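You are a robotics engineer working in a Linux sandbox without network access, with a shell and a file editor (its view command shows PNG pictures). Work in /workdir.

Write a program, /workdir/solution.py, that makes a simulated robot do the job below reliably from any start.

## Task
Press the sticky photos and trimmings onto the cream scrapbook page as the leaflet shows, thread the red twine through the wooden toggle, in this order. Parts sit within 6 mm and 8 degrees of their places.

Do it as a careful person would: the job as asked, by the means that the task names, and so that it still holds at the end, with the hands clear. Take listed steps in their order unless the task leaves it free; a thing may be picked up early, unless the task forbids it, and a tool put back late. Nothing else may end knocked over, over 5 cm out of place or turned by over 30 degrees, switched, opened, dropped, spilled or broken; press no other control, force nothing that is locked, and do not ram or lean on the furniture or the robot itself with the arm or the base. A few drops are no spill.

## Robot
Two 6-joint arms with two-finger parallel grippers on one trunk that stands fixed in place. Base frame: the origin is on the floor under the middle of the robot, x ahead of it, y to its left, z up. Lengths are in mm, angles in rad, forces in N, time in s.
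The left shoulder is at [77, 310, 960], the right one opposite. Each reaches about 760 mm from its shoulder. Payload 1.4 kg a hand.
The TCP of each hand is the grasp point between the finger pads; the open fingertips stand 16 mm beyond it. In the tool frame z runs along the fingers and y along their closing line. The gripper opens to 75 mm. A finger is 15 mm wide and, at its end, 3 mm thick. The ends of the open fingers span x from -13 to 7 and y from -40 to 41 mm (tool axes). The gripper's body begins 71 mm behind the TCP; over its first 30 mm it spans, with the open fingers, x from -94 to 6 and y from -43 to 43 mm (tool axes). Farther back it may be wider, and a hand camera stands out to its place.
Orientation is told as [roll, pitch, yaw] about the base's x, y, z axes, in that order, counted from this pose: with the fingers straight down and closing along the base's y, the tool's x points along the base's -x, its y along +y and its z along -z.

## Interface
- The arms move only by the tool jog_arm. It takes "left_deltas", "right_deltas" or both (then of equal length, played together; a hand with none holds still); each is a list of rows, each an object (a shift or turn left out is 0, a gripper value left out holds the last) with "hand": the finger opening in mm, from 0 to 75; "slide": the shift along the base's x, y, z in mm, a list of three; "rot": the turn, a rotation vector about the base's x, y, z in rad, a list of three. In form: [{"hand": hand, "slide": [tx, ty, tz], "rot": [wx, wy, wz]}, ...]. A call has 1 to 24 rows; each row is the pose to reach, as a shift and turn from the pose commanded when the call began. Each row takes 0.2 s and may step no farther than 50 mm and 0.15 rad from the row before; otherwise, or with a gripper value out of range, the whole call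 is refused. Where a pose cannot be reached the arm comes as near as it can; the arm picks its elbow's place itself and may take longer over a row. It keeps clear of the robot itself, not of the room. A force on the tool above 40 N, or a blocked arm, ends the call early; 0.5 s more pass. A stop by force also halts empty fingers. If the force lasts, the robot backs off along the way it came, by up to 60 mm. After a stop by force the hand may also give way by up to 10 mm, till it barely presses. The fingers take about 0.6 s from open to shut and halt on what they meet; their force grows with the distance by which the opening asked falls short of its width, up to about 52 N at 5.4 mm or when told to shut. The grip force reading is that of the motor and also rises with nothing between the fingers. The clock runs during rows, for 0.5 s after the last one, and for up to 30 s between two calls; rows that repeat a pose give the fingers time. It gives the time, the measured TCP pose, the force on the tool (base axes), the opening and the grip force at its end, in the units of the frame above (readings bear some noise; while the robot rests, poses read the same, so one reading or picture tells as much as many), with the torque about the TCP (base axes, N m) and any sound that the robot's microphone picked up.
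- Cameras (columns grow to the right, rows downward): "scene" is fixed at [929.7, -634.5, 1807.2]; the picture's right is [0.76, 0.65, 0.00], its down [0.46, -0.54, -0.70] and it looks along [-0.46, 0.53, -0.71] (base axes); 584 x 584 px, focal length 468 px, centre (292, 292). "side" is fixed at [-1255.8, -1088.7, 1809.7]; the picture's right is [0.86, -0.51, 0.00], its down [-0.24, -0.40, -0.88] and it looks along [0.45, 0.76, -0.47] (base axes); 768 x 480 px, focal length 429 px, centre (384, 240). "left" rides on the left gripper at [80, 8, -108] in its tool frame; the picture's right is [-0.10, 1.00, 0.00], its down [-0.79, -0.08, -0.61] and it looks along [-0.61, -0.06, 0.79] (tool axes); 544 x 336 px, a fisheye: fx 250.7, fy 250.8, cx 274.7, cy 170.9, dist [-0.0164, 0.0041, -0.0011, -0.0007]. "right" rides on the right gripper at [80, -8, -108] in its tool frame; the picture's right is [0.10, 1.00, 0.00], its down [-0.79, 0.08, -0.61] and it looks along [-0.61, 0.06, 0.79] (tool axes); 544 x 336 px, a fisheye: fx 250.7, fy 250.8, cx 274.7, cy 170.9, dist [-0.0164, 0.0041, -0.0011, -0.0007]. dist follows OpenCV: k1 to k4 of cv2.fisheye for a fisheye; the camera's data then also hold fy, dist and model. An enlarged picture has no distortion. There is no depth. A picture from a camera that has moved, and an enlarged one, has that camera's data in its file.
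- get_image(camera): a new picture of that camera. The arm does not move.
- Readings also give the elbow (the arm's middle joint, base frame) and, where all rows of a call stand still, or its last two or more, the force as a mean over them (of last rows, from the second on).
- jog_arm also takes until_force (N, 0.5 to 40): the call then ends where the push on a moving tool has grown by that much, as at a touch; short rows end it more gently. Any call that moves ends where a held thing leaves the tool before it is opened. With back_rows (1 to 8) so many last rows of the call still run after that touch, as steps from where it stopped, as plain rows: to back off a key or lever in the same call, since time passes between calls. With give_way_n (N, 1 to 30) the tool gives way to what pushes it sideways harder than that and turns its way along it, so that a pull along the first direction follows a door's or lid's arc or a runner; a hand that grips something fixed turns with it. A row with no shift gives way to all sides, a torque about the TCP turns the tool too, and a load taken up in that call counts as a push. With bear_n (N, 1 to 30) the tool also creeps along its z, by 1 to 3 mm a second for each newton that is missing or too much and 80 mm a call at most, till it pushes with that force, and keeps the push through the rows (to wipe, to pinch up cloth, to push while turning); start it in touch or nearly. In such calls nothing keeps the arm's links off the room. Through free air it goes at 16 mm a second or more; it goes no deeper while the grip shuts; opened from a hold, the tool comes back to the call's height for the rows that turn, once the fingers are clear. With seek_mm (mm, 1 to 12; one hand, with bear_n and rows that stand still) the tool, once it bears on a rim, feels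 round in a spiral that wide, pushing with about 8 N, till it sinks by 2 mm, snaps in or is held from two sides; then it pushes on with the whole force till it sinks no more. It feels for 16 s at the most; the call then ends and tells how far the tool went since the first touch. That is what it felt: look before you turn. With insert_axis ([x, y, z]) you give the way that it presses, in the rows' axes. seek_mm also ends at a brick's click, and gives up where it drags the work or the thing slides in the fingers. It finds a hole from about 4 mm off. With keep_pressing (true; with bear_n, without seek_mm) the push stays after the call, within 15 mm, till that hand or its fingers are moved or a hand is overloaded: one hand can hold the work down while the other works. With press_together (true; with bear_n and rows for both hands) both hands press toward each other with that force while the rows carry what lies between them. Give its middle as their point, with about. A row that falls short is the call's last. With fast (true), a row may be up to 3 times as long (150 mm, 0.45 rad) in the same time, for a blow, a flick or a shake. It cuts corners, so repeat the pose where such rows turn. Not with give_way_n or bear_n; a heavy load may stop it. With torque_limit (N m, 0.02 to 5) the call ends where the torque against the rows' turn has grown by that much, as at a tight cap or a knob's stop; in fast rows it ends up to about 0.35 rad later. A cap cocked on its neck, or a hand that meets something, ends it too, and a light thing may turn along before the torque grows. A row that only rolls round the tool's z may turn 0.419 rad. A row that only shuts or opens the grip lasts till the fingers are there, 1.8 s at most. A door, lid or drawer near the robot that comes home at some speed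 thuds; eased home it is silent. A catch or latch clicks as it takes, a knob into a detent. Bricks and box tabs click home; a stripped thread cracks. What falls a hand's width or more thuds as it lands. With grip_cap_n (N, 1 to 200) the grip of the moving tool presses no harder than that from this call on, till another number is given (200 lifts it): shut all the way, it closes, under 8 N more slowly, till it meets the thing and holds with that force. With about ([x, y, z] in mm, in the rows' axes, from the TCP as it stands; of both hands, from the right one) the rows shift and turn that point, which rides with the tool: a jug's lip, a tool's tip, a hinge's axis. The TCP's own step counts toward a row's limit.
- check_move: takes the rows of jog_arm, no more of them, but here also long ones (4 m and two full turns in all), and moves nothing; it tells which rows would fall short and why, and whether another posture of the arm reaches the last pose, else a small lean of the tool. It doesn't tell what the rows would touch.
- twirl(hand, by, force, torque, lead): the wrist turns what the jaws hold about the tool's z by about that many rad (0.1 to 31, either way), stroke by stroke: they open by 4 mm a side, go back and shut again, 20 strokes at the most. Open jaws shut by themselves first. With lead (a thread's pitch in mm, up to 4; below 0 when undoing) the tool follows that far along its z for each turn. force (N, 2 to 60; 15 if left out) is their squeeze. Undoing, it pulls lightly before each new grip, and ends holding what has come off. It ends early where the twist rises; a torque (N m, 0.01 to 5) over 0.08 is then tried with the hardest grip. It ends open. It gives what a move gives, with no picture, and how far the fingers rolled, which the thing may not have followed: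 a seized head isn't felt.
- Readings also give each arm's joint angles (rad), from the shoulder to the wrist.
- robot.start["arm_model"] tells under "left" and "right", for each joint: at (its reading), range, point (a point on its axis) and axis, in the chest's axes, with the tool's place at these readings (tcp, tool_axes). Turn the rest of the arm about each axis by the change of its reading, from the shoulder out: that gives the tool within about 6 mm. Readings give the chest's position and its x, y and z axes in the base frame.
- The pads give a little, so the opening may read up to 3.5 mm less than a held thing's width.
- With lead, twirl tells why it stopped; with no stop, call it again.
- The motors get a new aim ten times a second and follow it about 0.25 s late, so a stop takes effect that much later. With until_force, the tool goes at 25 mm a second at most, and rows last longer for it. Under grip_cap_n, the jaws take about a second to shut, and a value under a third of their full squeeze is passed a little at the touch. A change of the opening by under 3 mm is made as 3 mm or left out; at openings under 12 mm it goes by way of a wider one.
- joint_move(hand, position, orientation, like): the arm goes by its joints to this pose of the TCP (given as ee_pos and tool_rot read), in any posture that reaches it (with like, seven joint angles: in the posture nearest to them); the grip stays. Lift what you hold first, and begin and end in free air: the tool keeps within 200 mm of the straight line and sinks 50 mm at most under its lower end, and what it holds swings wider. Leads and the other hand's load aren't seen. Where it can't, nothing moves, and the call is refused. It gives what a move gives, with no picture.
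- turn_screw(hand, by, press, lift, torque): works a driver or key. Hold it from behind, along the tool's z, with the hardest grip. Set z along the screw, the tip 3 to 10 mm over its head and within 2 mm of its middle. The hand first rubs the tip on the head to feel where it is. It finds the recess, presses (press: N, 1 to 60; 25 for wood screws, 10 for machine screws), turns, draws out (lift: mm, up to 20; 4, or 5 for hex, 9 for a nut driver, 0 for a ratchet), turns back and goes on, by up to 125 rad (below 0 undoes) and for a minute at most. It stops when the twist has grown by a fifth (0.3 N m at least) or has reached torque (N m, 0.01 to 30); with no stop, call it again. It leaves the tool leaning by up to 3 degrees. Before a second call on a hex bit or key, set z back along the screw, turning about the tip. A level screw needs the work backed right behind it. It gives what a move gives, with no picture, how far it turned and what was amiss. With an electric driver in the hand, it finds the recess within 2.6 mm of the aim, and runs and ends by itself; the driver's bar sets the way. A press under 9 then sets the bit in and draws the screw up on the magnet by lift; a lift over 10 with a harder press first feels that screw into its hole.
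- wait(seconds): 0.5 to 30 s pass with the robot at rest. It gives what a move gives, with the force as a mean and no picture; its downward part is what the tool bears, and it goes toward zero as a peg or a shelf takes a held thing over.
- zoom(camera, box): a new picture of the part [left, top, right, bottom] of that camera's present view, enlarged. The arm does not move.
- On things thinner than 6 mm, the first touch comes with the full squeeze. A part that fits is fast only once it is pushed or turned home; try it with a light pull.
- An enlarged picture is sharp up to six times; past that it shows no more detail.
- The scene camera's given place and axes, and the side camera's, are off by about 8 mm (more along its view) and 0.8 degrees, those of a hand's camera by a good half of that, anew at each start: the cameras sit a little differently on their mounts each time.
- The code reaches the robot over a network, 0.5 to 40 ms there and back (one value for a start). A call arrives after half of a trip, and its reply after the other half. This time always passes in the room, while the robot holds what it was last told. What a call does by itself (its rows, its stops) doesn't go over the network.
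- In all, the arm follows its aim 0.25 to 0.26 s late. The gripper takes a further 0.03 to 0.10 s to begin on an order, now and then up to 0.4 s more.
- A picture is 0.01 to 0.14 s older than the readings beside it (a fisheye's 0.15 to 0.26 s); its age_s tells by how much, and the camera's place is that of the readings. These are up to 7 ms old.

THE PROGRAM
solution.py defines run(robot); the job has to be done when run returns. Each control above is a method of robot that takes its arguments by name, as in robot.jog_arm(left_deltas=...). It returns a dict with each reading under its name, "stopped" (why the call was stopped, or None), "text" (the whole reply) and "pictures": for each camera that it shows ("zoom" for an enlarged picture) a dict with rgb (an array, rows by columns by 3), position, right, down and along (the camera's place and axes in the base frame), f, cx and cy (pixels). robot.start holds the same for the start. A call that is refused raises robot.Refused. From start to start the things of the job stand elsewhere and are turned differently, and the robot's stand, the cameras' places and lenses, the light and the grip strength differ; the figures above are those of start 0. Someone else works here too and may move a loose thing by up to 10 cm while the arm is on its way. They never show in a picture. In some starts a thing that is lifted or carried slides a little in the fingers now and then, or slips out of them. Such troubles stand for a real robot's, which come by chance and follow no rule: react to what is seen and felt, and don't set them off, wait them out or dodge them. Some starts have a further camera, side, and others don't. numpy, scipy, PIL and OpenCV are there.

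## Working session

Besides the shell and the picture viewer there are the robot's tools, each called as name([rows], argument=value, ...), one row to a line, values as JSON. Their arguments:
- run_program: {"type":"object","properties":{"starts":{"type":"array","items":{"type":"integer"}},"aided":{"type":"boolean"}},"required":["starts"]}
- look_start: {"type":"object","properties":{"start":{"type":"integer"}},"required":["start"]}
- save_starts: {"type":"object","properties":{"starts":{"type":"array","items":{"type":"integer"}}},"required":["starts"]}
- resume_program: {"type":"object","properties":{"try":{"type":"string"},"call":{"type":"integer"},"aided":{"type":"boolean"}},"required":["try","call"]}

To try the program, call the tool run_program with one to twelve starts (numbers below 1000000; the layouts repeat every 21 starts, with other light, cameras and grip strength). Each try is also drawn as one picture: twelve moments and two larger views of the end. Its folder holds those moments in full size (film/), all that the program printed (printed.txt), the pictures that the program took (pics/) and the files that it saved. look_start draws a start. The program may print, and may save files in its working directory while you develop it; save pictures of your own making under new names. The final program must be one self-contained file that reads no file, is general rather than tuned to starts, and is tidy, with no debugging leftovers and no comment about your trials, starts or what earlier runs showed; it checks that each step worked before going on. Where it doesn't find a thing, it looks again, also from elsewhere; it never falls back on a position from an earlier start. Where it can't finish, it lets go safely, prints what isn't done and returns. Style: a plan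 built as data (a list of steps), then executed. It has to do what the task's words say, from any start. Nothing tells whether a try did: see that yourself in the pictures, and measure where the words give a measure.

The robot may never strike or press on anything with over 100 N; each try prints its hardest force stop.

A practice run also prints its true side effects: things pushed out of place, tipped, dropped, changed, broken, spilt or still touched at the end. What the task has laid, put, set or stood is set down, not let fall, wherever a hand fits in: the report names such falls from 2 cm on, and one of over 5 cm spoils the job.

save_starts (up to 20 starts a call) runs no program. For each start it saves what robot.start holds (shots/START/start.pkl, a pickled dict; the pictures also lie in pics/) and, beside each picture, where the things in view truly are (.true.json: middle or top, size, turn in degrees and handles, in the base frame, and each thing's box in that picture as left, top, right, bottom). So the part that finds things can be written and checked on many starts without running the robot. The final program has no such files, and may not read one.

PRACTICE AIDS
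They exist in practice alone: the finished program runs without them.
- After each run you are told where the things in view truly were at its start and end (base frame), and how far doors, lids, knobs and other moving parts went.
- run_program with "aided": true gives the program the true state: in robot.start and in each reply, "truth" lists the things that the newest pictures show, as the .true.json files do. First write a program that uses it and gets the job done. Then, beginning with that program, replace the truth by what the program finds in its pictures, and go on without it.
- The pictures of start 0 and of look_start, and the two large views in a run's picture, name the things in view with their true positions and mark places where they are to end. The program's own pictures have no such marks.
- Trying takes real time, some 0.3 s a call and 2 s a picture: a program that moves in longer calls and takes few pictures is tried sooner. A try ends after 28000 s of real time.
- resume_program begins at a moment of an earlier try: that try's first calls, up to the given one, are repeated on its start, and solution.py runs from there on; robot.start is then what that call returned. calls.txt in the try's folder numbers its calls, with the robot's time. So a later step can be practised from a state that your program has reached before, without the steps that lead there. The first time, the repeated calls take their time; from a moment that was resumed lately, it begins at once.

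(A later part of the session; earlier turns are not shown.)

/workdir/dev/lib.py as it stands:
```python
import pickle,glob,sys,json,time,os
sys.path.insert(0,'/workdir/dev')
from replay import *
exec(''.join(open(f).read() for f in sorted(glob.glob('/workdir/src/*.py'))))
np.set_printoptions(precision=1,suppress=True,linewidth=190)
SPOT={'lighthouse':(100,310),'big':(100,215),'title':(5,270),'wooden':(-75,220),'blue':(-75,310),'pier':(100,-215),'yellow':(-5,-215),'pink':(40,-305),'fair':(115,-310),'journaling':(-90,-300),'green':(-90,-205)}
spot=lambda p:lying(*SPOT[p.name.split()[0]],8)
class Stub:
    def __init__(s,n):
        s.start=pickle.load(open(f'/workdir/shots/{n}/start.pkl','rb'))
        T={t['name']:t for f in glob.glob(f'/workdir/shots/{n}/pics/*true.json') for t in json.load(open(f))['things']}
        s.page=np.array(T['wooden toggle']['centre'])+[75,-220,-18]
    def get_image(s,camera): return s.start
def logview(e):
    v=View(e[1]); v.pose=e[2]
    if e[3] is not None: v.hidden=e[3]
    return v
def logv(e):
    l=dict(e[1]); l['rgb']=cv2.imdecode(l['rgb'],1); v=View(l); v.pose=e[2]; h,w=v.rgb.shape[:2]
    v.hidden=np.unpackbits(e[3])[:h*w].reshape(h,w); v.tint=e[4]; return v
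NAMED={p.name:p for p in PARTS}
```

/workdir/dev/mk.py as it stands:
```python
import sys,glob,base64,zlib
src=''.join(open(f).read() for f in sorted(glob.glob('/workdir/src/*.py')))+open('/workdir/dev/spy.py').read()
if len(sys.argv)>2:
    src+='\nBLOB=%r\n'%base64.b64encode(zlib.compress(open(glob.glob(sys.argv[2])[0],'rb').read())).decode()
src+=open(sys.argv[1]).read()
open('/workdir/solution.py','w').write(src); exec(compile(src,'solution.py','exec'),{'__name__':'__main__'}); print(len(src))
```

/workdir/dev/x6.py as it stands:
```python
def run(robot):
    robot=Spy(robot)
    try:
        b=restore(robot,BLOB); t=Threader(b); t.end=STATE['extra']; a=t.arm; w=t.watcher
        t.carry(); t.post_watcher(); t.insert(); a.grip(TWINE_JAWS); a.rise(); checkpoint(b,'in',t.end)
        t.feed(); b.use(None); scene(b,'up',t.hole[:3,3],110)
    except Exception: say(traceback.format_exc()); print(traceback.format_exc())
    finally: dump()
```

```bash
cd /workdir && cat src/c_view.py src/d_parts.py
```

```text
# ---------------------------------------------------------------- pictures

def sample(image, pixels):
    flat = pixels.reshape(len(pixels), -1, 2).astype(np.float32)
    values = cv2.remap(image, flat, None, cv2.INTER_LINEAR, borderMode=cv2.BORDER_REPLICATE)
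    return values.reshape(pixels.shape[:-1] + image.shape[2:])


def chroma(rgb):
    logs = np.log(rgb + 8.0)
    return logs[..., ::2] - logs[..., 1:2]


class View:
    """A picture with its lens, and the camera's pose in the board frame once that is known."""

    def __init__(self, picture):
        self.lens, self.rgb = picture, picture["rgb"]
        self.fisheye = picture.get("model") == "fisheye"
        left, _, right = np.linalg.svd(np.array([picture["right"], picture["down"], picture["along"]]).T)
        self.told = frame(left @ right, picture["position"])
        self.pose = self.told
        self.hidden = np.zeros(self.rgb.shape[:2], np.uint8)
        self.smooth = cv2.GaussianBlur(self.rgb.astype(np.float32), (0, 0), 0.7)
        self.grey = np.log(self.smooth[..., 1] + 12)
        self.tint, self.located = np.zeros(2), False

    def pixels(self, points, pose=None):
        pose = self.pose if pose is None else pose
        ray, lens = (np.asarray(points, float) - pose[:3, 3]) @ pose[:3, :3], self.lens
        if self.fisheye:
            radius = np.maximum(np.hypot(ray[..., 0], ray[..., 1]), 1e-9)
            angle = np.arctan2(radius, ray[..., 2])
            scale = angle * np.polyval([*lens["dist"][::-1], 1], angle ** 2) / radius
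            scale = np.where(angle < 1.02, scale, 1e2)
        else:
            scale = 1 / np.maximum(ray[..., 2], 1e-2)
        focal = np.array([lens["f"], lens.get("fy", lens["f"])])
        return ray[..., :2] * scale[..., None] * focal + (lens["cx"], lens["cy"])

    def rays(self, pixels):
        """Directions, in the camera's axes, of pixels of a picture without distortion."""
        plane = (np.atleast_2d(pixels) - (self.lens["cx"], self.lens["cy"])) / self.lens["f"]
        return unit(at_height(plane, 1))

    def clear(self, pixels, margin=3):
        """Which pixels lie in the picture and are not hidden."""
        size = np.array(self.rgb.shape[1::-1])
        inside = ((pixels > margin) & (pixels < size - 1 - margin)).all(-1)
        index = np.clip(pixels, 0, size - 1).astype(int)
        return inside & (self.hidden[index[..., 1], index[..., 0]] == 0)

    def hide(self, points):
        corners = np.clip(self.pixels(points), -9000, 9000).astype(np.int32)
        cv2.fillConvexPoly(self.hidden, cv2.convexHull(corners), 1)

    def box(self, points):
        """A square part of the picture around some points, for zoom."""
        pixels, size = self.pixels(points), np.array(self.rgb.shape[1::-1])
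        half = np.clip(np.ptp(pixels, axis=0).max() / 2, 24, size.min() / 2 - 1)
        middle = np.clip((pixels.min(0) + pixels.max(0)) / 2, half, size - half)
        return [int(v) for v in (*(middle - half), *(middle + half))]

    def measure_tint(self):
        """Reads the colour cast off the mat and the page, if enough of them shows."""
        points = np.mgrid[-130:131:10, -405:406:10, 0:1].reshape(3, -1).T
        points = points[(np.abs(np.abs(points[:, 1]) - 150) > 15) & self.clear(self.pixels(points))]
        if len(points) > 200:
            rgb = sample(self.smooth, self.pixels(points))
            casts = (chroma(rgb) - np.outer(np.abs(points[:, 1]) > 150, MAT_COLOUR))[rgb.max(1) < 245]
            casts = casts[norm(casts - self.tint, axis=1) < 0.35]
            if len(casts) > 150:
                self.tint = np.median(casts, axis=0)

    def likeness(self, colour):
        """How much each pixel looks like a colour, from 0 to 1, in light or in shade."""
        seen, hue = chroma(self.smooth) - self.tint, unit(np.array(colour))
        strength, off = seen @ hue / norm(colour), seen @ (hue[1], -hue[0])
        enough = np.clip(np.minimum((strength - 0.3) / 0.35, 3 - strength), 0, 1)
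        return (enough * np.exp(-(off / (0.06 + 0.3 * strength.clip(0) * norm(colour))) ** 4)).astype(np.float32)

    def across(self, points, normals, pose=None):
        """Pixels of points on lines, with the lines' normals and tangents there, and pixels per mm."""
        pixels = self.pixels(points, pose)
        tangent = unit(self.pixels(points + 0.5 * normals[1], pose) - pixels)
        normal = tangent[:, ::-1] * [-1, 1]
        scale = 2 * ((self.pixels(points + 0.5 * normals[0], pose) - pixels) * normal).sum(1)
        return pixels, normal * np.sign(scale)[:, None], tangent, np.abs(scale)


def profiles(image, pixels, normal, tangent, offsets):
    """The image across lines, averaged over a short stretch along them."""
    grid = offsets[:, None, None] * normal[:, None, None] + np.arange(-3, 4, 1.5)[:, None] * tangent[:, None, None]
    return sample(image, pixels[:, None, None] + grid).mean(2)


def peak(strength, shape, offsets, reach):
    """For each row, the offset within reach of the greatest strength (refined on shape) and that strength."""
    rows = np.arange(len(strength))
    best = 1 + np.where(np.abs(offsets) <= reach[:, None], strength, -1e9)[:, 1:-1].argmax(1)
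    before, here, after = (shape[rows, best + k] for k in (-1, 0, 1))
    return offsets[best] + np.clip((before - after) / 2 / np.minimum(before - 2 * here + after, -1e-6), -1, 1), best


def fit_to_lines(project, pose, guess, firmness, found, normal, weight, reach):
    """Moves a pose till the points that it projects meet the lines found; a robust least squares fit."""
    steps = np.diag([0.1] * 3 + [0.001] * 3)
    for tolerance in np.geomspace(max(1, reach / 2), max(0.6, reach / 16), 6):
        pixels = project(pose)
        miss = ((found - pixels) * normal).sum(1)
        slopes = np.stack([((project(nudged(pose, s)) - pixels) * normal).sum(1) / s.sum() for s in steps], 1)
        slopes[np.abs(slopes).max(1) > 1e5] = 0
        trust = weight / (1 + (miss / tolerance) ** 2) ** 2 / (2 * tolerance) ** 2
        information = slopes.T @ (slopes * trust[:, None])
        pull = slopes.T @ (trust * miss) - firmness @ gap(pose, guess)
        pose = nudged(pose, np.linalg.solve(information + firmness, pull))
    return pose, information, miss


def fit_camera(view, pose, guess, spread, stages):
    """Fits the camera's pose to the printed marks, stage by stage (rank of marks, search in pixels).

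    Returns a score that falls if the fit has slipped by a square of the grid, the number of marks met,
    the pose, and what the picture tells of it (an information matrix).
    """
    score, met, information = 0.0, 0, np.zeros((6, 6))
    width = 2 if view.lens["f"] < 400 else 3
    for rank, reach in stages:
        marks = MARKS[MARKS[:, 7] <= rank]
        marks = marks[view.clear(view.pixels(marks[:, :3], pose), 4)]
        pixels, normal, tangent, scale = view.across(marks[:, :3], (marks[:, 3:6], np.cross(marks[:, 3:6], UP)), pose)
        sharp = (scale < 50) & (scale > np.array([0.12, 0.35, 0.7])[marks[:, 7].astype(int)])
        marks, pixels, normal, tangent, scale = (a[sharp] for a in (marks, pixels, normal, tangent, scale))
        if len(marks) < 8:
            continue
        offsets = np.arange(-reach - width - 1, reach + width + 2)
        grey = profiles(view.grey, pixels, normal, tangent, offsets)
        before, here, after = grey[:, :-2 * width], grey[:, width:-width], grey[:, 2 * width:]
        kind = marks[:, 6:7].astype(int)
        contrast = np.choose(kind, [np.minimum(before, after) - here, here - np.maximum(before, after),
                                    (after - before) / 4])
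        shape = np.choose(kind, [before + after - 2 * here, 2 * here - before - after, np.exp(after) - np.exp(before)])
        limit = np.where(marks[:, 7] == 2, np.minimum(reach, 4 * scale), reach)
        offset, best = peak(np.where(kind == EDGE, shape, contrast), shape, offsets[width:-width], limit)
        kind, contrast = kind[:, 0], contrast[np.arange(len(best)), best]
        seen = contrast > np.array([0.02, 0.04, 0.06])[kind]
        pose, information, miss = fit_to_lines(lambda p: view.pixels(marks[:, :3], p), pose, guess, inv(spread),
                                               pixels + offset[:, None] * normal, normal,
                                               seen * np.where(kind == EDGE, 0.5, 1), reach)
        good, grid = seen & (np.abs(miss) < 1.2), kind == LIGHT_LINE
        bold, fine = (contrast[grid & (marks[:, 7] == r) & (scale > 0.7)].clip(0, 0.6) for r in (1, 2))
        met = good.sum()
        score = good[~grid].sum() / ((~grid).sum() + 10) + 0.5 * good.mean()
        score += 3 * (bold.sum() - len(bold) * fine.sum() / max(len(fine), 1)) / (len(bold) + 30)
    return score, met, pose, information


def top_view(view, image, plane, half, step):
    """An image laid onto a plane (rows along its x, columns along its y), what of it is in sight, and where."""
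    x, y = (np.arange(-h, h + step, step) for h in np.broadcast_to(half, 2))
    grid = apply(plane, np.stack(np.broadcast_arrays(x[:, None], y[None], 0), -1))
    pixels = view.pixels(grid)
    return sample(image, pixels), view.clear(pixels), grid


def search_board(view):
    """The board's rough pose in the base frame, from a picture of a fixed camera, or None."""
    def features(rgb):
        rgb = np.log(cv2.GaussianBlur(rgb.astype(np.float32), (0, 0), 1) + 15)
        return np.dstack([rgb[..., 1], 1.5 * (rgb[..., 0] - rgb[..., 1])])

    step, best = 6.0, (0.6, None)
    ahead = np.arange(-35, 36) * step
    grid = np.stack(np.meshgrid(ahead[3:-3], ahead, indexing="ij"), -1)
    patterns = {}
    for yaw in range(-40, 41, 5):
        x, y = np.abs(grid @ attitude(yaw)[:2, :2]).transpose(2, 0, 1)
        layers = [(x < 139) & (y < 142), (x < 152) & (y < 152), x < 164]
        colours = [(205, 200, 190), (160, 65, 70), (52, 54, 64)]
        patterns[yaw] = features(np.select([m[..., None] for m in layers], colours, (180, 155, 120)))
    for z in range(600, 901, 20):
        rgb, in_sight, grid = top_view(view, view.rgb, lying(520, 0, z), (480, 680), step)
        seen = features(np.where(in_sight[..., None], rgb, 120))
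        for yaw, pattern in patterns.items():
            _, score, _, (column, row) = cv2.minMaxLoc(cv2.matchTemplate(seen, pattern, cv2.TM_CCOEFF_NORMED))
            if score > best[0]:
                x, y, _ = grid[row + pattern.shape[0] // 2, column + pattern.shape[1] // 2]
                best = score, lying(x, y, z, yaw)
    return best[1]


def fit_board(view, board):
    """Refines the board's pose in the base frame on a picture of a fixed camera; None if it does not fit."""
    view.pose = inv(board) @ view.told
    lever = np.eye(6)
    lever[:3, 3:] = np.cross(np.eye(3), view.pose[:3, 3]).T
    spread = lever @ np.diag(np.square([30, 30, 30, 0.02, 0.02, 0.1])) @ lever.T
    score, _, view.pose, _ = fit_camera(view, view.pose, view.pose, spread,
                                        ((0, 30), (0, 14), (0, 8), (1, 6), (1, 4), (2, 2)))
    board = view.told @ inv(view.pose)
    return lying(*board[:3, 3], heading(board)) if score > 0.6 else None


def fingertip_ray(view, expected):
    """The direction, in the camera's axes, of a dark fingertip near a pixel, against the page."""
    half = int(0.085 * view.lens["f"])
    left, top = np.maximum(expected.astype(int) - half, 0)
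    patch = view.rgb[top:int(expected[1]) + half, left:int(expected[0]) + half, 1]
    patch = cv2.resize(cv2.GaussianBlur(patch.astype(np.float32), (0, 0), 1), None, fx=4, fy=4)
    dark, light = np.percentile(patch, (2, 70))
    size = int(view.lens["f"] / 60) * 2 + 1
    finger = cv2.morphologyEx((patch < (dark + light) / 2).astype(np.uint8), cv2.MORPH_OPEN,
                              cv2.getStructuringElement(cv2.MORPH_ELLIPSE, (size, size)))
    count, labels, stats, _ = cv2.connectedComponentsWithStats(finger)
    if count < 2 or light < 2 * dark:
        raise Failed("a fingertip does not show against the page")
    finger = labels == 1 + stats[1:, cv2.CC_STAT_AREA].argmax()
    row = np.flatnonzero(finger.any(1))[0]
    column = np.flatnonzero(finger[min(row + size // 3, len(finger) - 1)]).mean()
    return view.rays([left + (column - 1.5) / 4, top + (row - 2) / 4])[0]


# ---------------------------------------------------------------- finding parts

def spread_of(shift, degrees):
    return np.diag(np.square(np.r_[np.broadcast_to(shift, 3), np.radians(np.broadcast_to(degrees, 3))]))


def floor_at(point):
    """The height of what carries a thing that lies at a point and not on a block."""
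    if (np.abs(point[:2]) < PAGE_HALF).all():
        return PAGE_Z
    return 0.0 if (np.abs(point[:2]) < MAT_HALF).all() else TABLE_Z


def search_part(view, like, part, plane, half, yaws):
    """The best match for a part that rests on a plane: its score and its pose."""
    step, middle = 1.5, part.body()[0][2, 3]
    image, in_sight, grid = top_view(view, like, plane @ lying(0, 0, middle), half, step)
    image = cv2.GaussianBlur((2 * image - 1) * in_sight, (0, 0), 0.7)
    points, normals = along(part.outline, 1)
    bands = [(-1, 1), (-2.5, 1), (3 + part.height / 4, -1), (5 + part.height / 4, -1)]
    size, best = int(norm(points, axis=1).max() / step) + 9, (0.0, plane)
    for yaw in yaws:
        kernel = np.zeros((2 * size + 1, 2 * size + 1), np.float32)
        for offset, sign in bands:
            cells = np.rint((points + offset * normals) @ attitude(yaw)[:2, :2].T / step).astype(int) + size
            np.add.at(kernel, tuple(cells.T), sign / 4 / len(points))
        _, score, _, (column, row) = cv2.minMaxLoc(cv2.filter2D(image, -1, kernel, borderType=cv2.BORDER_CONSTANT))
        if score > best[0]:
            best = score, frame(plane[:3, :3] @ attitude(yaw), grid[row, column] - middle * plane[:3, 2])
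    return best


def silhouette(part, pose, eye):
    """Points on the edge of a part's body as seen from a place, and their normals and tangents; in its own frame."""
    prism, outline, half = part.body()
    points, normals = (at_height(a, 0) for a in along(outline, 2))
    eye = apply(inv(pose @ prism), eye)
    points[:, 2] = -half * np.sign(eye[2]) * np.sign(((eye - points) * normals).sum(1))
    return apply(prism, points), normals @ prism[:3, :3].T, np.cross(normals, UP) @ prism[:3, :3].T


def fit_part(view, like, part, guess, spread, reaches=(6, 3, 1.5, 1)):
    """Fits a part's pose to its edges in a picture; gives the pose and the share of its edge that shows there."""
    pose, share = guess, 0.0
    for reach in reaches:
        points, normals, tangents = silhouette(part, pose, view.pose[:3, 3])
        count, in_sight = len(points), view.clear(view.pixels(apply(pose, points)))
        if in_sight.sum() < 0.3 * count:
            return pose, 0.0
        points, axes = points[in_sight], [a[in_sight] @ pose[:3, :3].T for a in (normals, tangents)]
        pixels, normal, tangent, scale = view.across(apply(pose, points), axes)
        scale = np.percentile(scale, 80)
        reach, width = max(2, int(reach * scale)), max(1, int(0.6 * scale))
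        offsets = np.arange(-reach - width - 1, reach + width + 2)
        alike, rgb = (profiles(image, pixels, normal, tangent, offsets) for image in (like, view.smooth))
        drop = alike[:, :-2 * width] - alike[:, 2 * width:]
        change = norm(rgb[:, width - 1:-width - 1] - rgb[:, width + 1:len(offsets) - width + 1], axis=2)
        strength = drop * (0.5 + change / (change.max(1, keepdims=True) + 1))
        offset, best = peak(strength, change, offsets[width:-width], np.full(len(points), reach))
        seen = drop[np.arange(len(best)), best] > 0.2
        if seen.sum() < 8:
            return pose, 0.0
        points, found, normal = points[seen], (pixels + offset[:, None] * normal)[seen], normal[seen]
        pose, _, miss = fit_to_lines(lambda p: view.pixels(apply(p, points)), pose, guess, inv(spread),
                                     found, normal, 1.0, max(reach, 1.5 * scale))
        share = (np.abs(miss) < 0.8 + 0.5 * scale).sum() / max(in_sight.sum(), 0.7 * count)
    return pose, share


def stitch_turn(view, part, pose):
    """By how many degrees a button's cross stitch is turned from where a pose has it; 0 if it does not show."""
    grey, _, _ = top_view(view, view.smooth.min(2), pose @ lying(0, 0, part.height + 0.5), 5.5, 0.25)
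    x, y = np.mgrid[-14:15, -14:15]
    arms = -np.exp(4j * np.arctan2(y, x)) * (np.abs(np.hypot(x, y) - 10) < 4)
    dark, light = np.percentile(grey[8:-8, 8:-8], (20, 95))
    thread = grey > (dark + light) / 2
    best = max((arms[thread[row:row + 29, column:column + 29]].sum() for row, column in np.ndindex(17, 17)), key=abs)
    return np.degrees(np.angle(best)) / 4 if abs(best) > 70 and light > 1.6 * np.median(grey) else 0.0


def spot_part(view, part, middle, half, yaw):
    """Searches a picture for a part that lies about; gives how sure that is, and its pose turned nearest to a yaw."""
    like, best = view.likeness(part.colour), (0.0, None)
    turns = [0] if part.stitched else np.arange(-part.period / 2, part.period / 2, 6)
    for z in (REST_Z, PAGE_Z, TABLE_Z):
        score, pose = search_part(view, like, part, lying(*middle, z, yaw), half, turns)
        if score > 0.3 and (z == TABLE_Z) == (floor_at(pose[:3, 3]) == TABLE_Z):
            pose, share = fit_part(view, like, part, pose, spread_of((5, 5, 3), (2, 2, part.turn_doubt)))
            if share > 0.5 and score + share > best[0] + 0.1:
                best = score + share, pose
    return best


def resting_pose(view, part, guess, supports):
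    """A part's pose in an enlarged picture, flat on one of some heights if that fits; None if it does not show."""
    like = view.likeness(part.colour)
    pose, share = fit_part(view, like, part, guess, spread_of(8, (8, 8, part.turn_doubt)))
    z = min(supports, key=lambda z: abs(z + 0.7 - pose[2, 3]))
    sight = pose[:3, 3] - view.pose[:3, 3]
    flat = lying(*(pose[:3, 3] + sight * (z - pose[2, 3]) / sight[2]), heading(pose))
    flat, flat_share = fit_part(view, like, part, flat, spread_of((3, 3, 0.2), (0.2, 0.2, part.turn_doubt)), (2, 1))
    if flat_share > 0.75 * share:
        pose, share = flat, flat_share
    if share < 0.55:
        return None
    return pose @ lying(0, 0, 0, stitch_turn(view, part, pose)) if part.stitched else pose


def held_pose(view, part, expected):
    """The pose of a part in the fingers, from an enlarged picture; None if it does not show."""
    like = view.likeness(part.colour)
    _, shift = search_part(view, like, part, expected, 15, [0] if part.stitched else range(-12, 13, 4))
    spread = spread_of((3, 3, 1.5), (6, 6, part.turn_doubt))
    pose, share = max((fit_part(view, like, part, guess, spread) for guess in (expected, shift)), key=itemgetter(1))
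    return pose if share > 0.4 else None
```

```bash
cd /workdir && python dev/mk.py dev/x6.py 'runs/025_start4/cp_176*' && nproc && ls runs
```

```text
109304
2
002_start1
003_start0
004_start0
005_start0
006_start0
007_start2
008_start0
008_start2
009_start0
010_start0
011_start0
012_start0
013_start0
014_start0
015_start0
016_start0
017_start0
018_start15
019_start15
020_start0
021_start0
022_start0
023_start0
024_start4
024_start5
025_start4
026_start4
027_start4
028_start4
029_start4
030_start4
```

resume_program(try="025_start4", call=176, aided=true)

```text
start 4: the program ran to its end; ended at 304 s after 94 calls; force stops 0; side effects: none; picture: runs/031_start4/film.png
truly, at the start (base frame, mm): big wheel photo middle [595.0, 95.0, 766.0], turned -90.0 degrees; pier photo middle [595.0, -335.0, 766.0], turned -90.0 degrees; lighthouse photo middle [595.0, 190.0, 766.0], turned -90.0 degrees; title banner middle [500.0, 150.0, 766.0], turned -90.0 degrees; journaling tag middle [405.0, -420.0, 766.0], turned -90.0 degrees; fair ticket middle [610.0, -430.0, 766.0], turned -90.0 degrees; pink heart middle [534.0, -425.0, 766.0], turned -90.0 degrees; yellow star middle [492.0, -335.0, 766.0], turned -90.0 degrees; stitched green button middle [405.0, -325.0, 766.0], turned -90.0 degrees; stitched blue button middle [420.0, 190.0, 766.0], turned -90.0 degrees; wooden toggle middle [420.0, 100.0, 772.0], turned -90.0 degrees; red twine middle [612.0, 362.0, 745.0]; scrapbook page middle [495.0, -120.0, 755.0], turned -90.0 degrees; black project board middle [495.0, -120.0, 751.0], turned -90.0 degrees
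truly, at the end (base frame, mm): big wheel photo middle [510.0, -29.0, 759.0], turned -84.0 degrees; pier photo middle [595.0, -335.0, 766.0], turned -90.0 degrees; lighthouse photo middle [595.0, 190.0, 766.0], turned -90.0 degrees; title banner middle [500.0, 150.0, 766.0], turned -90.0 degrees; journaling tag middle [405.0, -420.0, 766.0], turned -90.0 degrees; fair ticket middle [610.0, -430.0, 766.0], turned -90.0 degrees; pink heart middle [534.0, -425.0, 766.0], turned -90.0 degrees; yellow star middle [492.0, -335.0, 766.0], turned -90.0 degrees; stitched green button middle [405.0, -325.0, 766.0], turned -90.0 degrees; stitched blue button middle [420.0, 190.0, 766.0], turned -90.0 degrees; wooden toggle middle [413.0, -32.0, 766.0], turned -90.0 degrees; red twine middle [443.0, -3.0, 761.0]; scrapbook page middle [495.0, -120.0, 755.0], turned -90.0 degrees; black project board middle [495.0, -120.0, 751.0], turned -90.0 degrees
```

```bash
cd /workdir && cat runs/031_start4/trace.txt | cut -c1-330; cat dev/show.py
```

```text
   1   200   att [  5.   0. -20.]
  13   218   end (28, array([-55.3,  92.8,  20.6, -42.2,  94.9,  25.1, -29.3,  96.3,  25.8])) exp [-56.2  91.2  23.5 -23.7  94.8  24.8]
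  13   218   see [-16.1  94.1  16.8   4.9  19.4] tip in hand [-39.7   0.5   4.6] way [95.5 -2.2 29.5] tip in hole [26.1  4.   7.2]
  13   218   att [  5.   0. -20.]
  22   226   end (28, array([-66.6,  92.4,  12.9, -53.8,  92.6,  18. , -41.2,  92.6,  19.7])) exp [-67.4  88.4  15.3 -35.5  92.   19.1]
  22   226   see [-27.4  90.3  10.8   5.1  20.2] tip in hand [-39.3   4.3   4.3] way [ 93.7 -17.1  30.4] tip in hole [15.   3.3 -0.8]
  36   239   end (28, array([-69.9,  87.5,  13. , -56.7,  87.6,  18.2, -43.7,  88. ,  19.4])) exp [-69.5  88.6  14.1 -37.6  88.5  19.3]
  36   239   see [-30.5  85.5  11.2   4.7  20.1] tip in hand [-39.6   3.9   3.8] way [ 94.4 -14.9  29.6] tip in hole [11.6 -1.4 -0.5]
  50   252   end (28, array([-68.4,  90.1,  13.6, -55.2,  90.5,  18.4, -42.2,  90.7,  19.6])) exp [-69.8  89.4  14.1 -37.8  90.   19.1]
  50   252   see [-29.5  88.6  11.7   5.1  20. ] tip in hand [-39.1   3.9   3.6] way [ 94.5 -15.6  28.8] tip in hole [13.2  1.3 -0.1]
  54   257   lined [5.9 0.8 0.3]
  63   265   end (17, array([-103.3,   88.1,    8.3,  -96.1,   88.1,   11.4,  -88.7,   89. ,   13.8])) exp [-103.7   87.9    9.   -88.1   88.4   14. ]
  63   265   inserted True [-64.   86.8   6.4   4.9  20. ] (array([-26., 136.,   7.]), np.float64(15.0), array([-104.,   87.,  -56.,   87.,   18.,  227.,   18.,  227.])) [-82.  88.  12.   0.   0.]
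  70   277   strands [87, 78, 29, 9, 7] [-128.3  111.8    6.  -130.9   26.7    6. ]
  70   277   sides [87, 24] [array([-78.1,  88.4, -38.7, 104.5,  -4.8, 128.8]), array([ -85.5,   88.6,  -97.3,   86.6, -107.9,   83.6])] (array([-27., 137.,   6.]), np.float64(11.0), array([-107.,   83., -107.,   83.,   18.,  227.,   18.,  227.])) [-82.  88.  12.   0.   0.]
  84   292   pinch [-41.4 103.3   1.9  23.3   5. ] got [-41.1 105.1   3.8  23.2   5.3] 0.0 [0.7 0.1 2.4]
  92   301   strands [123, 99, 58, 9] [ -81.5   86.5    6.  -131.    26.3    6. ]
  92   301   sides [106, 118] [array([-78.1,  88.6, -26.3,  91.9, -24.9, 139.8]), array([ -85.5,   88.4, -131.3,   84.4, -131. ,   26.3])] (array([-52., 117.,   7.]), np.float64(14.0), array([-135.,   96., -135.,   96.,    1.,  187.,    1.,  187.])) [-82.  88.  12.   0.   0.]
exec(open('dev/lib.py').read())
run,keys=sys.argv[1],sys.argv[2].split(','); size=int(sys.argv[3]) if len(sys.argv)>3 else 450; cols=int(sys.argv[4]) if len(sys.argv)>4 else 4
lo,hi=(int(x) for x in sys.argv[5].split('-')) if len(sys.argv)>5 else (0,99999)
ims=[]
for e in pickle.load(open(glob.glob(f'runs/{run}*/log.pkl')[0],'rb')):
    if any(k in e[0] for k in keys) and lo<=int(e[0].split()[0])<=hi:
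        v=logv(e); ex=[]
        if len(e)>6 and e[5] is None and len(e[6]): ex=[(e[6][::2],(0,255,0))]
        elif len(e)>6 and e[5] is not None: ex=[(NAMED[e[5]].corners(e[6]),(0,255,0))]
        im=overlay(v,size/v.rgb.shape[1],ex)
        if 'scene' in e[0]: im=np.ascontiguousarray(im[::-1,::-1])
        cv2.putText(im,e[0],(5,16),0,.55,(255,255,0),2); ims.append(im)
save('pics/s.png',ims,cols)
```

View /workdir/runs/031_start4/film.png

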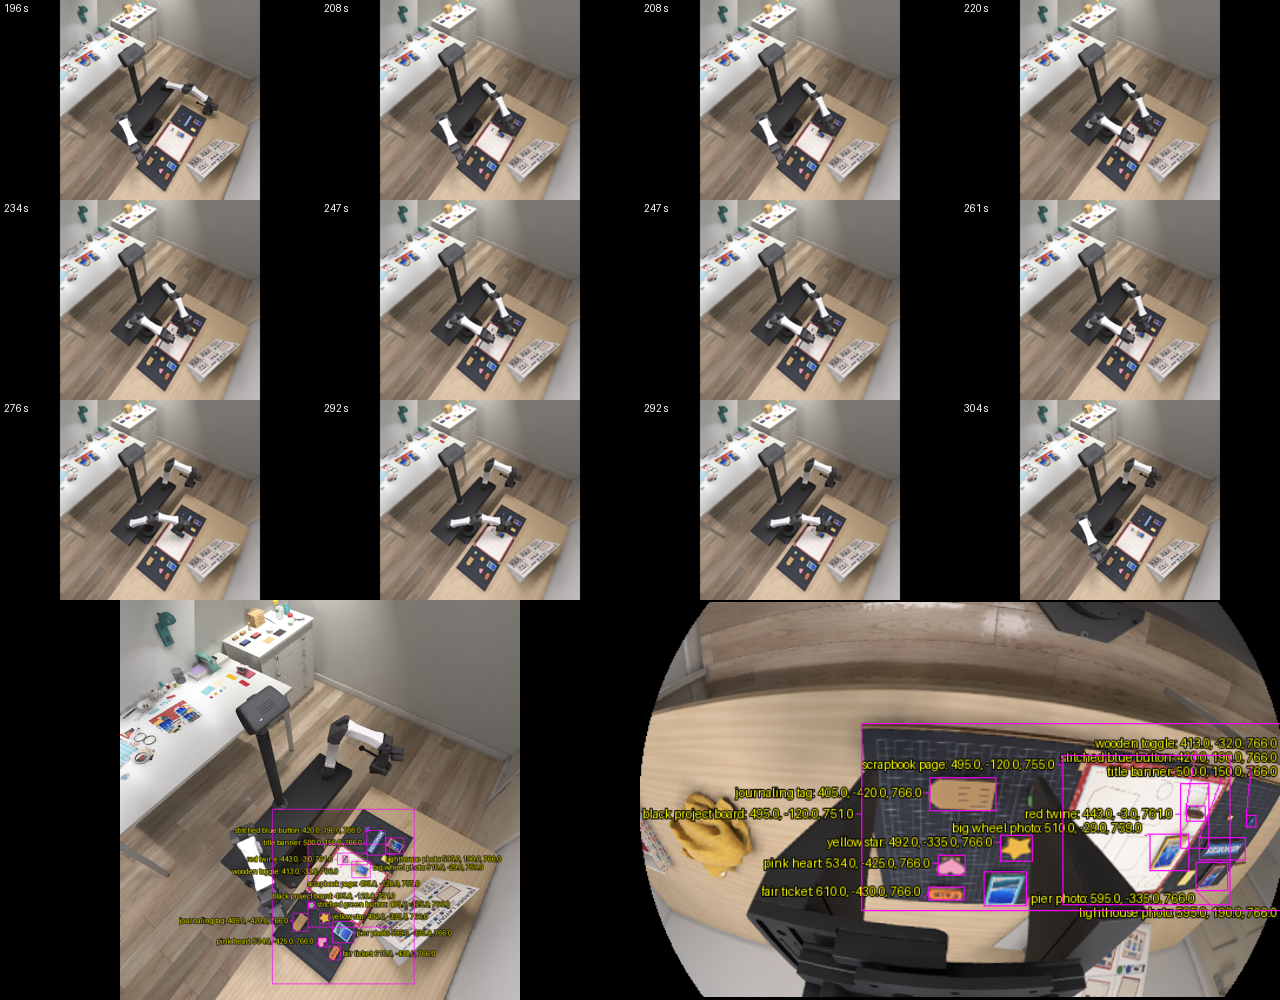

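```bash
cd /workdir && python dev/show.py 031 strands,scene,end 560 3 60-100
```

```text
(no output)
```

View /workdir/pics/s.png

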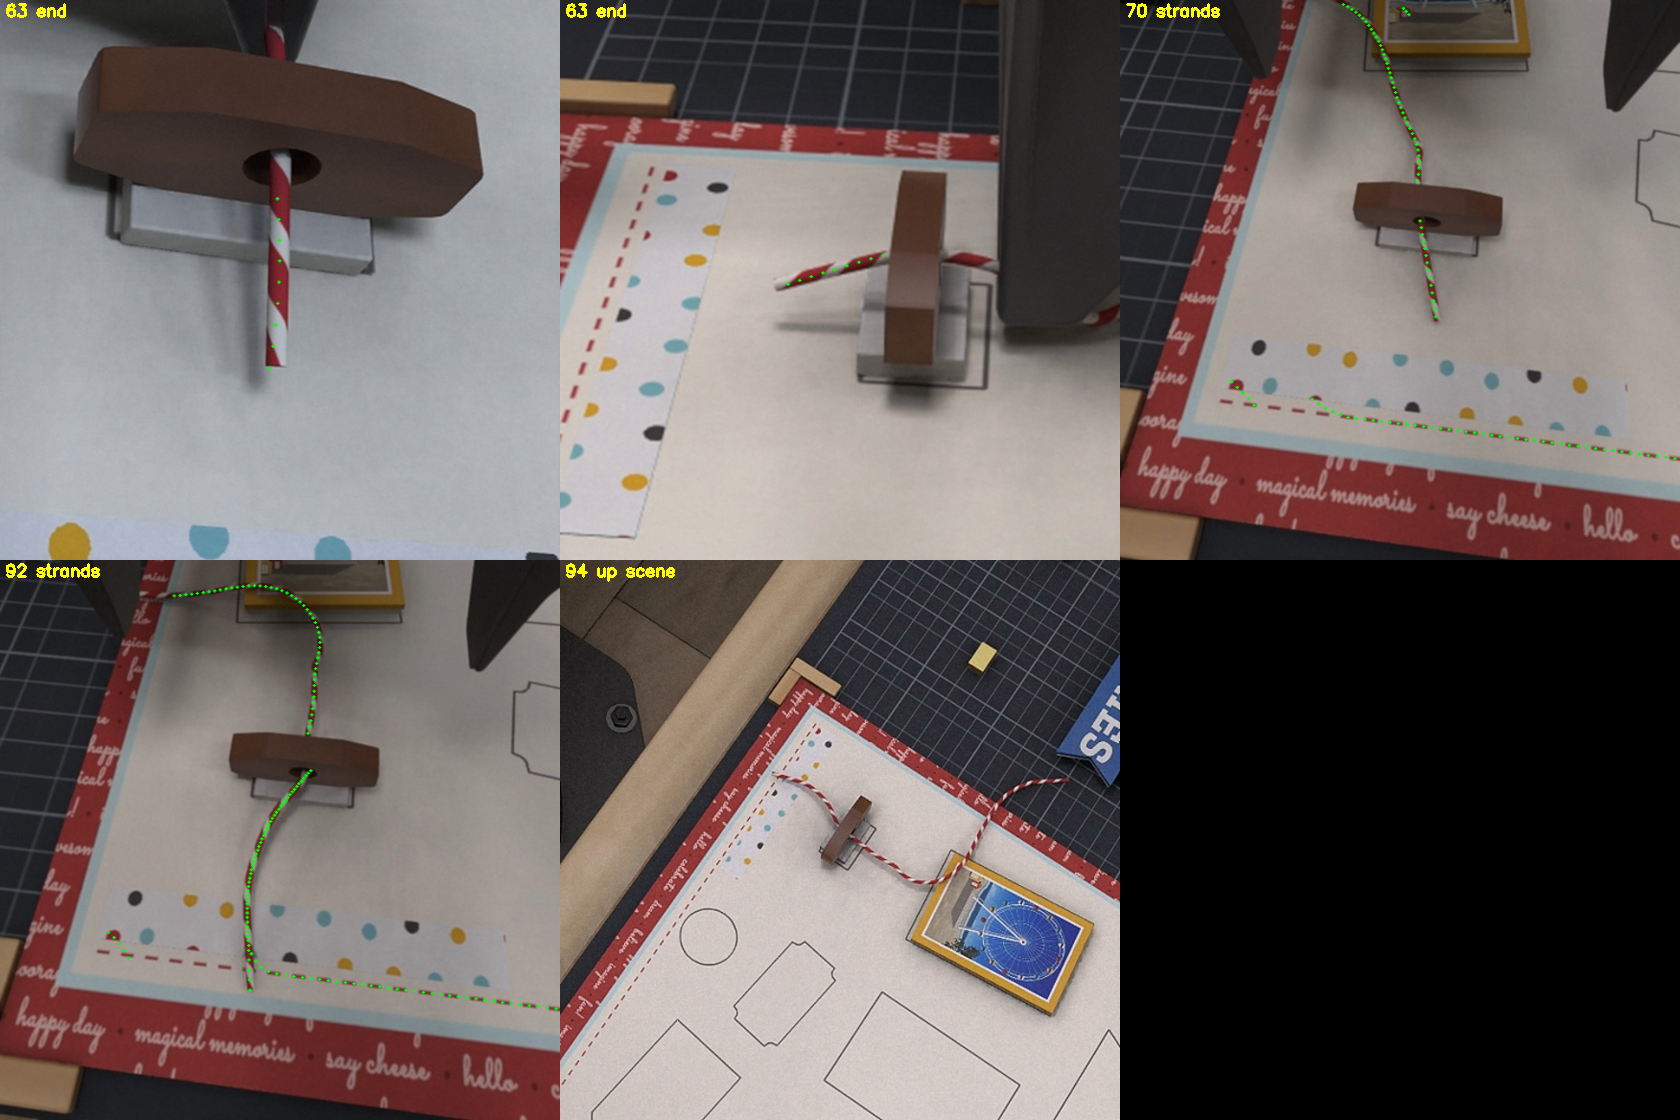

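```bash
cd /workdir && ls pics | head -80; ls dev
```

```text
m.png
m1.png
m2.png
mos754.png
mos756.png
mos769.png
mosaic0.png
s.png
s13.png
s2.png
scenes0.png
scenes1.png
base.py
e1.py
e2.py
e3.py
fitpage.py
kin.py
lib.py
mk.py
mont.py
mosaic.py
mosaic2.py
poses.pkl
reach.py
replay.py
sheet.py
show.py
spy.py
t1.py
t10.py
t11.py
t12.py
t13.py
t14.py
t15.py
t16.py
t17.py
t18.py
t19.py
t2.py
t20.py
t21.py
t22.py
t23.py
t24.py
t25.py
t26.py
t3.py
t4.py
t5.py
t6.py
t7.py
t8.py
t9.py
vis.py
x1.py
x2.py
x3.py
x4.py
x5.py
x6.py
x_survey.py
```

```bash
cd /workdir && ls runs/002_start1/pics runs/003_start0/pics runs/004_start0/pics | head -120; grep -n -i "leaf" dev/*.py | head
```

```text
runs/002_start1/pics:
000_left.json
000_left.png
000_right.json
000_right.png
000_scene.json
000_scene.png
000_side.json
000_side.png

runs/003_start0/pics:
000_left.json
000_left.png
000_right.json
000_right.png
000_scene.json
000_scene.png
000_side.json
000_side.png
001_zoom.json
001_zoom.png
002_zoom.json
002_zoom.png
003_zoom.json
003_zoom.png
004_zoom.json
004_zoom.png
005_zoom.json
005_zoom.png
007_right.json
007_right.png
008_zoom.json
008_zoom.png
011_left.json
011_left.png
012_zoom.json
012_zoom.png

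runs/004_start0/pics:
000_left.json
000_left.png
000_right.json
000_right.png
000_scene.json
000_scene.png
000_side.json
000_side.png
002_right.json
002_right.png
003_zoom.json
003_zoom.png
004_zoom.json
004_zoom.png
005_zoom.json
005_zoom.png
006_zoom.json
006_zoom.png
007_zoom.json
007_zoom.png
008_zoom.json
008_zoom.png
009_zoom.json
009_zoom.png
dev/t17.py:5:    E+=[(run,e) for e in pickle.load(open(f'runs/{run}/log.pkl','rb')) if 'raw' in str(e[0]) and 'leaf' not in str(e[0])]
dev/x3.py:15:    # leaflet
dev/x3.py:17:        a.move(P); v=a.picture(); LOG.append(('leaf raw',v.lens,v.pose,None))
dev/x3.py:19:            zz=a.picture(np.array([(310,y+dy,z) for dy in(-70,70) for z in(0,110)])); LOG.append(('leaf zoom',zz.lens,zz.pose,None))
```

```bash
cd /workdir && python - <<'E'
import glob,pickle,cv2,numpy as np
for f in sorted(glob.glob('runs/*/log.pkl')):
    try: L=pickle.load(open(f,'rb'))
    except Exception as e: continue
    n=[e for e in L if isinstance(e,tuple) and 'leaf' in str(e[0])]
    if n: 
        print(f,[e[0] for e in n]); last=n
ims=[]
for e in last:
    if 'zoom' in e[0]:
        im=e[1]['rgb']
        if im.ndim<3: im=cv2.imdecode(im,1)
        ims.append(cv2.resize(im,(640,640)))
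print(len(ims))
cv2.imwrite('pics/leaf.png',np.hstack(ims[:3])[:,:,::-1])
E
```

```text
runs/017_start0/log.pkl ['leaf raw', 'leaf zoom', 'leaf zoom', 'leaf zoom', 'leaf zoom']
runs/019_start15/log.pkl ['leaf raw', 'leaf zoom', 'leaf zoom']
2
```

View /workdir/pics/leaf.png

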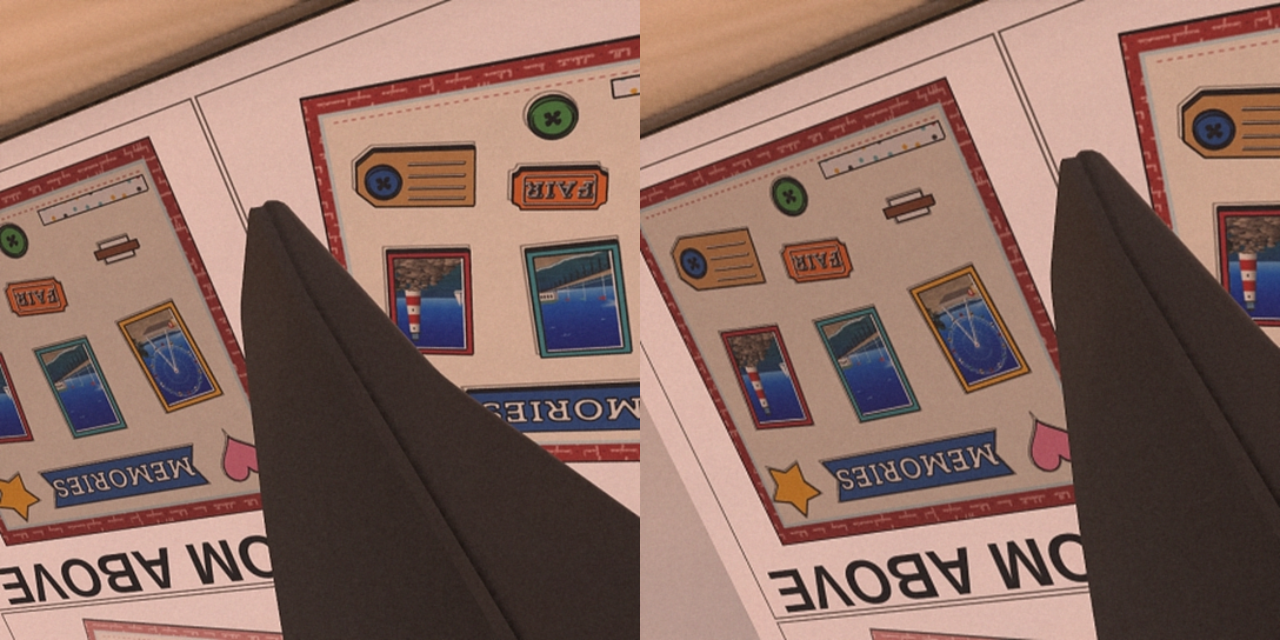

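```bash
cd /workdir && for f in x2 x3 x4 e3; do echo "== $f"; cat dev/$f.py | cut -c1-260; done; for r in 012 013 014 015 016 017 018 019 020 021 022 023; do echo "-- $r"; ls runs/$r*/ | tr '\n' ' ' | cut -c1-200; echo; done
```

```text
== x2
def run(robot):
    robot=Spy(robot)
    a=Arm(robot,'right')
    a.move(frame(attitude(0,0),(480,-300,900)))
    def go(sl,rot=(0,0,0)):
        r=robot.jog_arm(right_deltas=[{'slide':list(sl),'rot':list(rot)}]); return np.r_[r['right_ee_pos'],np.array(r['right_tool_rot'])*1e3]
    for sl,rot,n in(((0,3,0),(0,0,0),2),((0,.3,0),(0,0,0),12),((0,1,0),(0,0,0),8),((0,1.4,0),(0,0,0),8),((0,0,0),(0,0,.02),2),((0,0,0),(0,0,.003),10),((5,0,0),(0,0,0),3),((1,0,0),(0,0,0),10),((.4,0,0),(0,0,0),10)):
        o=np.array([go(sl,rot) for i in range(n)])
        if n>3: print(sl,rot); print(np.diff(o,axis=0).T[[0,1,2,5]])
    dump()
== x3
def run(robot):
    robot=Spy(robot)
    try: main(robot)
    finally: dump()
def resid(a):
    e,d,p=a.errors.copy(),a.doubt.copy(),a.pose
    a.doubt=d.copy(); a.doubt[-6:,-6:]+=np.diag(a.LOCAL**2)*4
    a.look(); r=gap(a.pose,p)*[1,1,1,1e3,1e3,1e3]; a.errors,a.doubt=e,d; return r
def main(robot):
    arms,page,z=survey(robot)
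    a=arms['left']; calibrate(a)
    P=frame(attitude(-6,30),(14,-92,35)); a.move(P); a.move(P); a.look()
    for d in((0,150,0),(0,-10,0),(0,10,0),(0,0,30),(0,0,-20),(-30,0,0),(10,0,0)):
        a.move(shifted(P,d)); a.move(P); p=a.pose; r=resid(a); a.read(robot.wait(seconds=1)); print(d,r,gap(a.pose,p)[:3],resid(a))
    # leaflet
    for P in(frame(attitude(-30,45),(40,-20,90)),):
        a.move(P); v=a.picture(); LOG.append(('leaf raw',v.lens,v.pose,None))
        for y in(-60,-100):
            zz=a.picture(np.array([(310,y+dy,z) for dy in(-70,70) for z in(0,110)])); LOG.append(('leaf zoom',zz.lens,zz.pose,None))
    name='toggle'
    def say(s): print(robot.n,s,a.pose[:3,3],'cmd',gap(a.command,a.reading)[:3],'F',a.force,tr(name,page),{k:v for k,v in extra().items() if k!='t'} or '',flush=True)
    a.move(frame(attitude(0,15),(60,400,60)));a.move(frame(attitude(0,15),(70,482,20))); shot(a,'twine',at_height(rectangle(60,40)+(110,482),-8))
    P,Q,w=lying(-75,220,8),lying(-80,88,2,0),60
    bx=lambda P:apply(P,[(x,y,z) for x in(-10,10) for y in(-26,26) for z in(0,22)])
    H,pt=hand_at(a,P,h=8,pitches=[20],yaw=0)
    a.move(shifted(H,(0,0,50)),opening=w); a.move(shifted(H,(0,0,30))); shot(a,'toggle',bx(P))
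    a.move(shifted(H,(0,0,12))); a.move(H,within=1.5); say('down')
    a.grip(0,grip_cap_n=10); say('shut')
    a.move(shifted(H,(0,0,25))); G=Q@inv(P)@H
    a.move(shifted(G,(0,0,30))); shot(a,'held',bx(shifted(Q,(0,0,30))))
    a.move(shifted(G,(0,0,3)),within=1.5); a.move(shifted(G,(0,0,-2)),learn=False); say('set'); a.grip(w); a.move(shifted(G,(0,0,30))); shot(a,'set',bx(Q))
    def nudge(sg):
        t=tr(name,page); T=lying(t[0],t[1]-sg*34,14)
        a.move(shifted(T,(0,0,25)),opening=0); a.grip(0); a.move(T,within=2); out=[]; y0=a.reading[1,3]
        for k in range(1,10):
            a.jog([a.linkage.inverse(shifted(a.command,(0,2*sg,0)))[0]]*2); out.append((round(gap(a.command,a.reading)[1],1),tr(name,page)[1]))
            if abs(tr(name,page)[1]-t[1])>2.5: break
        print('nudge',np.array(out).T,tr(name,page))
        a.move(T); a.move(shifted(T,(0,0,25)))
    nudge(1)
    t=tr(name,page); T=lying(t[0],t[1],22,0)
    a.move(shifted(T,(0,0,20)),opening=0); a.move(shifted(T,(0,0,5)),within=1.5); a.move(shifted(T,(0,0,-1)),learn=False)
    a.push((0,0,-18)); say('push'); robot.wait(seconds=2); say('wait')
    a.move(shifted(T,(0,0,25)),learn=False)
    nudge(-1)
== x4
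def run(robot):
    robot=Spy(robot)
    try:
        b=Bench(robot); b.find_page(); b.locate(PARTS)
        for a in b.arms[::-1]: b.calibrate(a)
        for p in PARTS:
            try: b.stick(p)
            except Failed: say(traceback.format_exc())
        t=Threader(b); a,end=t.take(); say('took',a.opening,p6(a.pose),end[[0,-1]].ravel(),tw()); checkpoint(b,'took')
        box=lambda:apply(a.pose,[(x,y,0) for x in(-50,40) for y in(-45,45)])
        snap(b,a,'shut',box()); scene(b,'shut',a.pose[:3,3])
        a.move(at_level(a.pose,32),step=8); snap(b,a,'lift',box()); scene(b,'lift',a.pose[:3,3]); say(tw())
        a.move(frame(attitude(0,20,-10),(0,300,32)),step=12); snap(b,a,'mid',box()); scene(b,'mid',a.pose[:3,3],110); say(tw())
        a.move(frame(attitude(0,20,-20),(-20,88,32)),step=12); snap(b,a,'there',box()); scene(b,'there',a.pose[:3,3],110); say(tw())
    except Exception: say(traceback.format_exc()); print(traceback.format_exc())
    finally: dump()
== e3
QUIET=1
def run(robot):
    e=Ex(robot); s=robot.start
    T={t['name']:t for t in s['truth']}
    page=np.array(T['wooden toggle']['centre'])+[75,-220,-16]
    h='right'; out=[]
    P=page+[-20,-30,60]
    def rec(tag,r):
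        out.append((tag,e.st[h][0].copy(),{k:v for k,v in r.items() if k not in('pictures','truth')}))
    rec('a',e.go(h,P,ori(10),w=0,hold=2))
    for i in range(3): rec('w',robot.wait(seconds=1))
    for ax in (0,2,1):
        for d in (1,2,3,4,5,6,5,4,3,2,1,0,-1,-2,-3,-4,-5,-6,-3,0):
            p=P.copy(); p[ax]+=d*1.5; rec(f'ax{ax}',e.go(h,p))
    rec('low',e.go(h,page+[-20,-30,35]))
    r=robot.jog_arm(right_deltas=[{'slide':[0,0,-3.*(i+1)]} for i in range(14)],until_force=4); rec('touch',r); print(r['text'])
    e.pic(h,tag='touch')
    for i in range(2): rec('zero',robot.jog_arm(right_deltas=[{'slide':[0,0,0]}]*3))
    for i in range(6): rec('down2',robot.jog_arm(right_deltas=[{'slide':[0,0,-2]}]*3))
    e.pic(h,tag='pressed')
    for i in range(10): rec('up2',robot.jog_arm(right_deltas=[{'slide':[0,0,2]}]*3))
    r=robot.jog_arm(right_deltas=[{'slide':[0,0,0]}]*10,bear_n=15); rec('bear',r); print(r['text'])
    rec('zero',robot.jog_arm(right_deltas=[{'slide':[0,0,0]}]*3))
    rec('up',robot.jog_arm(right_deltas=[{'slide':[0,0,30]}]*3))
    print(robot.check_move(right_deltas=[{'slide':[0,0,30]}])['text'])
    pickle.dump(out,open('out.pkl','wb')); e.save()
-- 012
calls.pkl calls.txt film film.png log.pkl pics printed.txt solution.py 

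-- 013
calls.pkl calls.txt film film.png log.pkl pics printed.txt solution.py 

-- 014
calls.pkl calls.txt film film.png log.pkl pics printed.txt solution.py 

-- 015
calls.pkl calls.txt film film.png log.pkl pics printed.txt solution.py 

-- 016
calls.pkl calls.txt film film.png log.pkl pics printed.txt progress.txt solution.py 

-- 017
calls.pkl calls.txt film film.png log.pkl pics printed.txt progress.txt solution.py 

-- 018
calls.pkl calls.txt film film.png log.pkl pics printed.txt progress.txt solution.py 

-- 019
calls.pkl calls.txt film film.png log.pkl pics printed.txt progress.txt solution.py start.pkl 

-- 020
calls.pkl calls.txt film film.png log.pkl pics printed.txt progress.txt solution.py start.pkl 

-- 021
calls.pkl calls.txt film film.png log.pkl pics printed.txt progress.txt solution.py start.pkl 

-- 022
calls.pkl calls.txt film film.png log.pkl pics printed.txt progress.txt solution.py start.pkl 

-- 023
calls.pkl calls.txt cp_108_lighthouse.pkl cp_168_pier.pkl cp_214_wheel.pkl cp_260_fair.pkl cp_307_journaling.pkl film film.png log.pkl pics printed.txt progress.txt solution.py start.pkl trace.txt 
```

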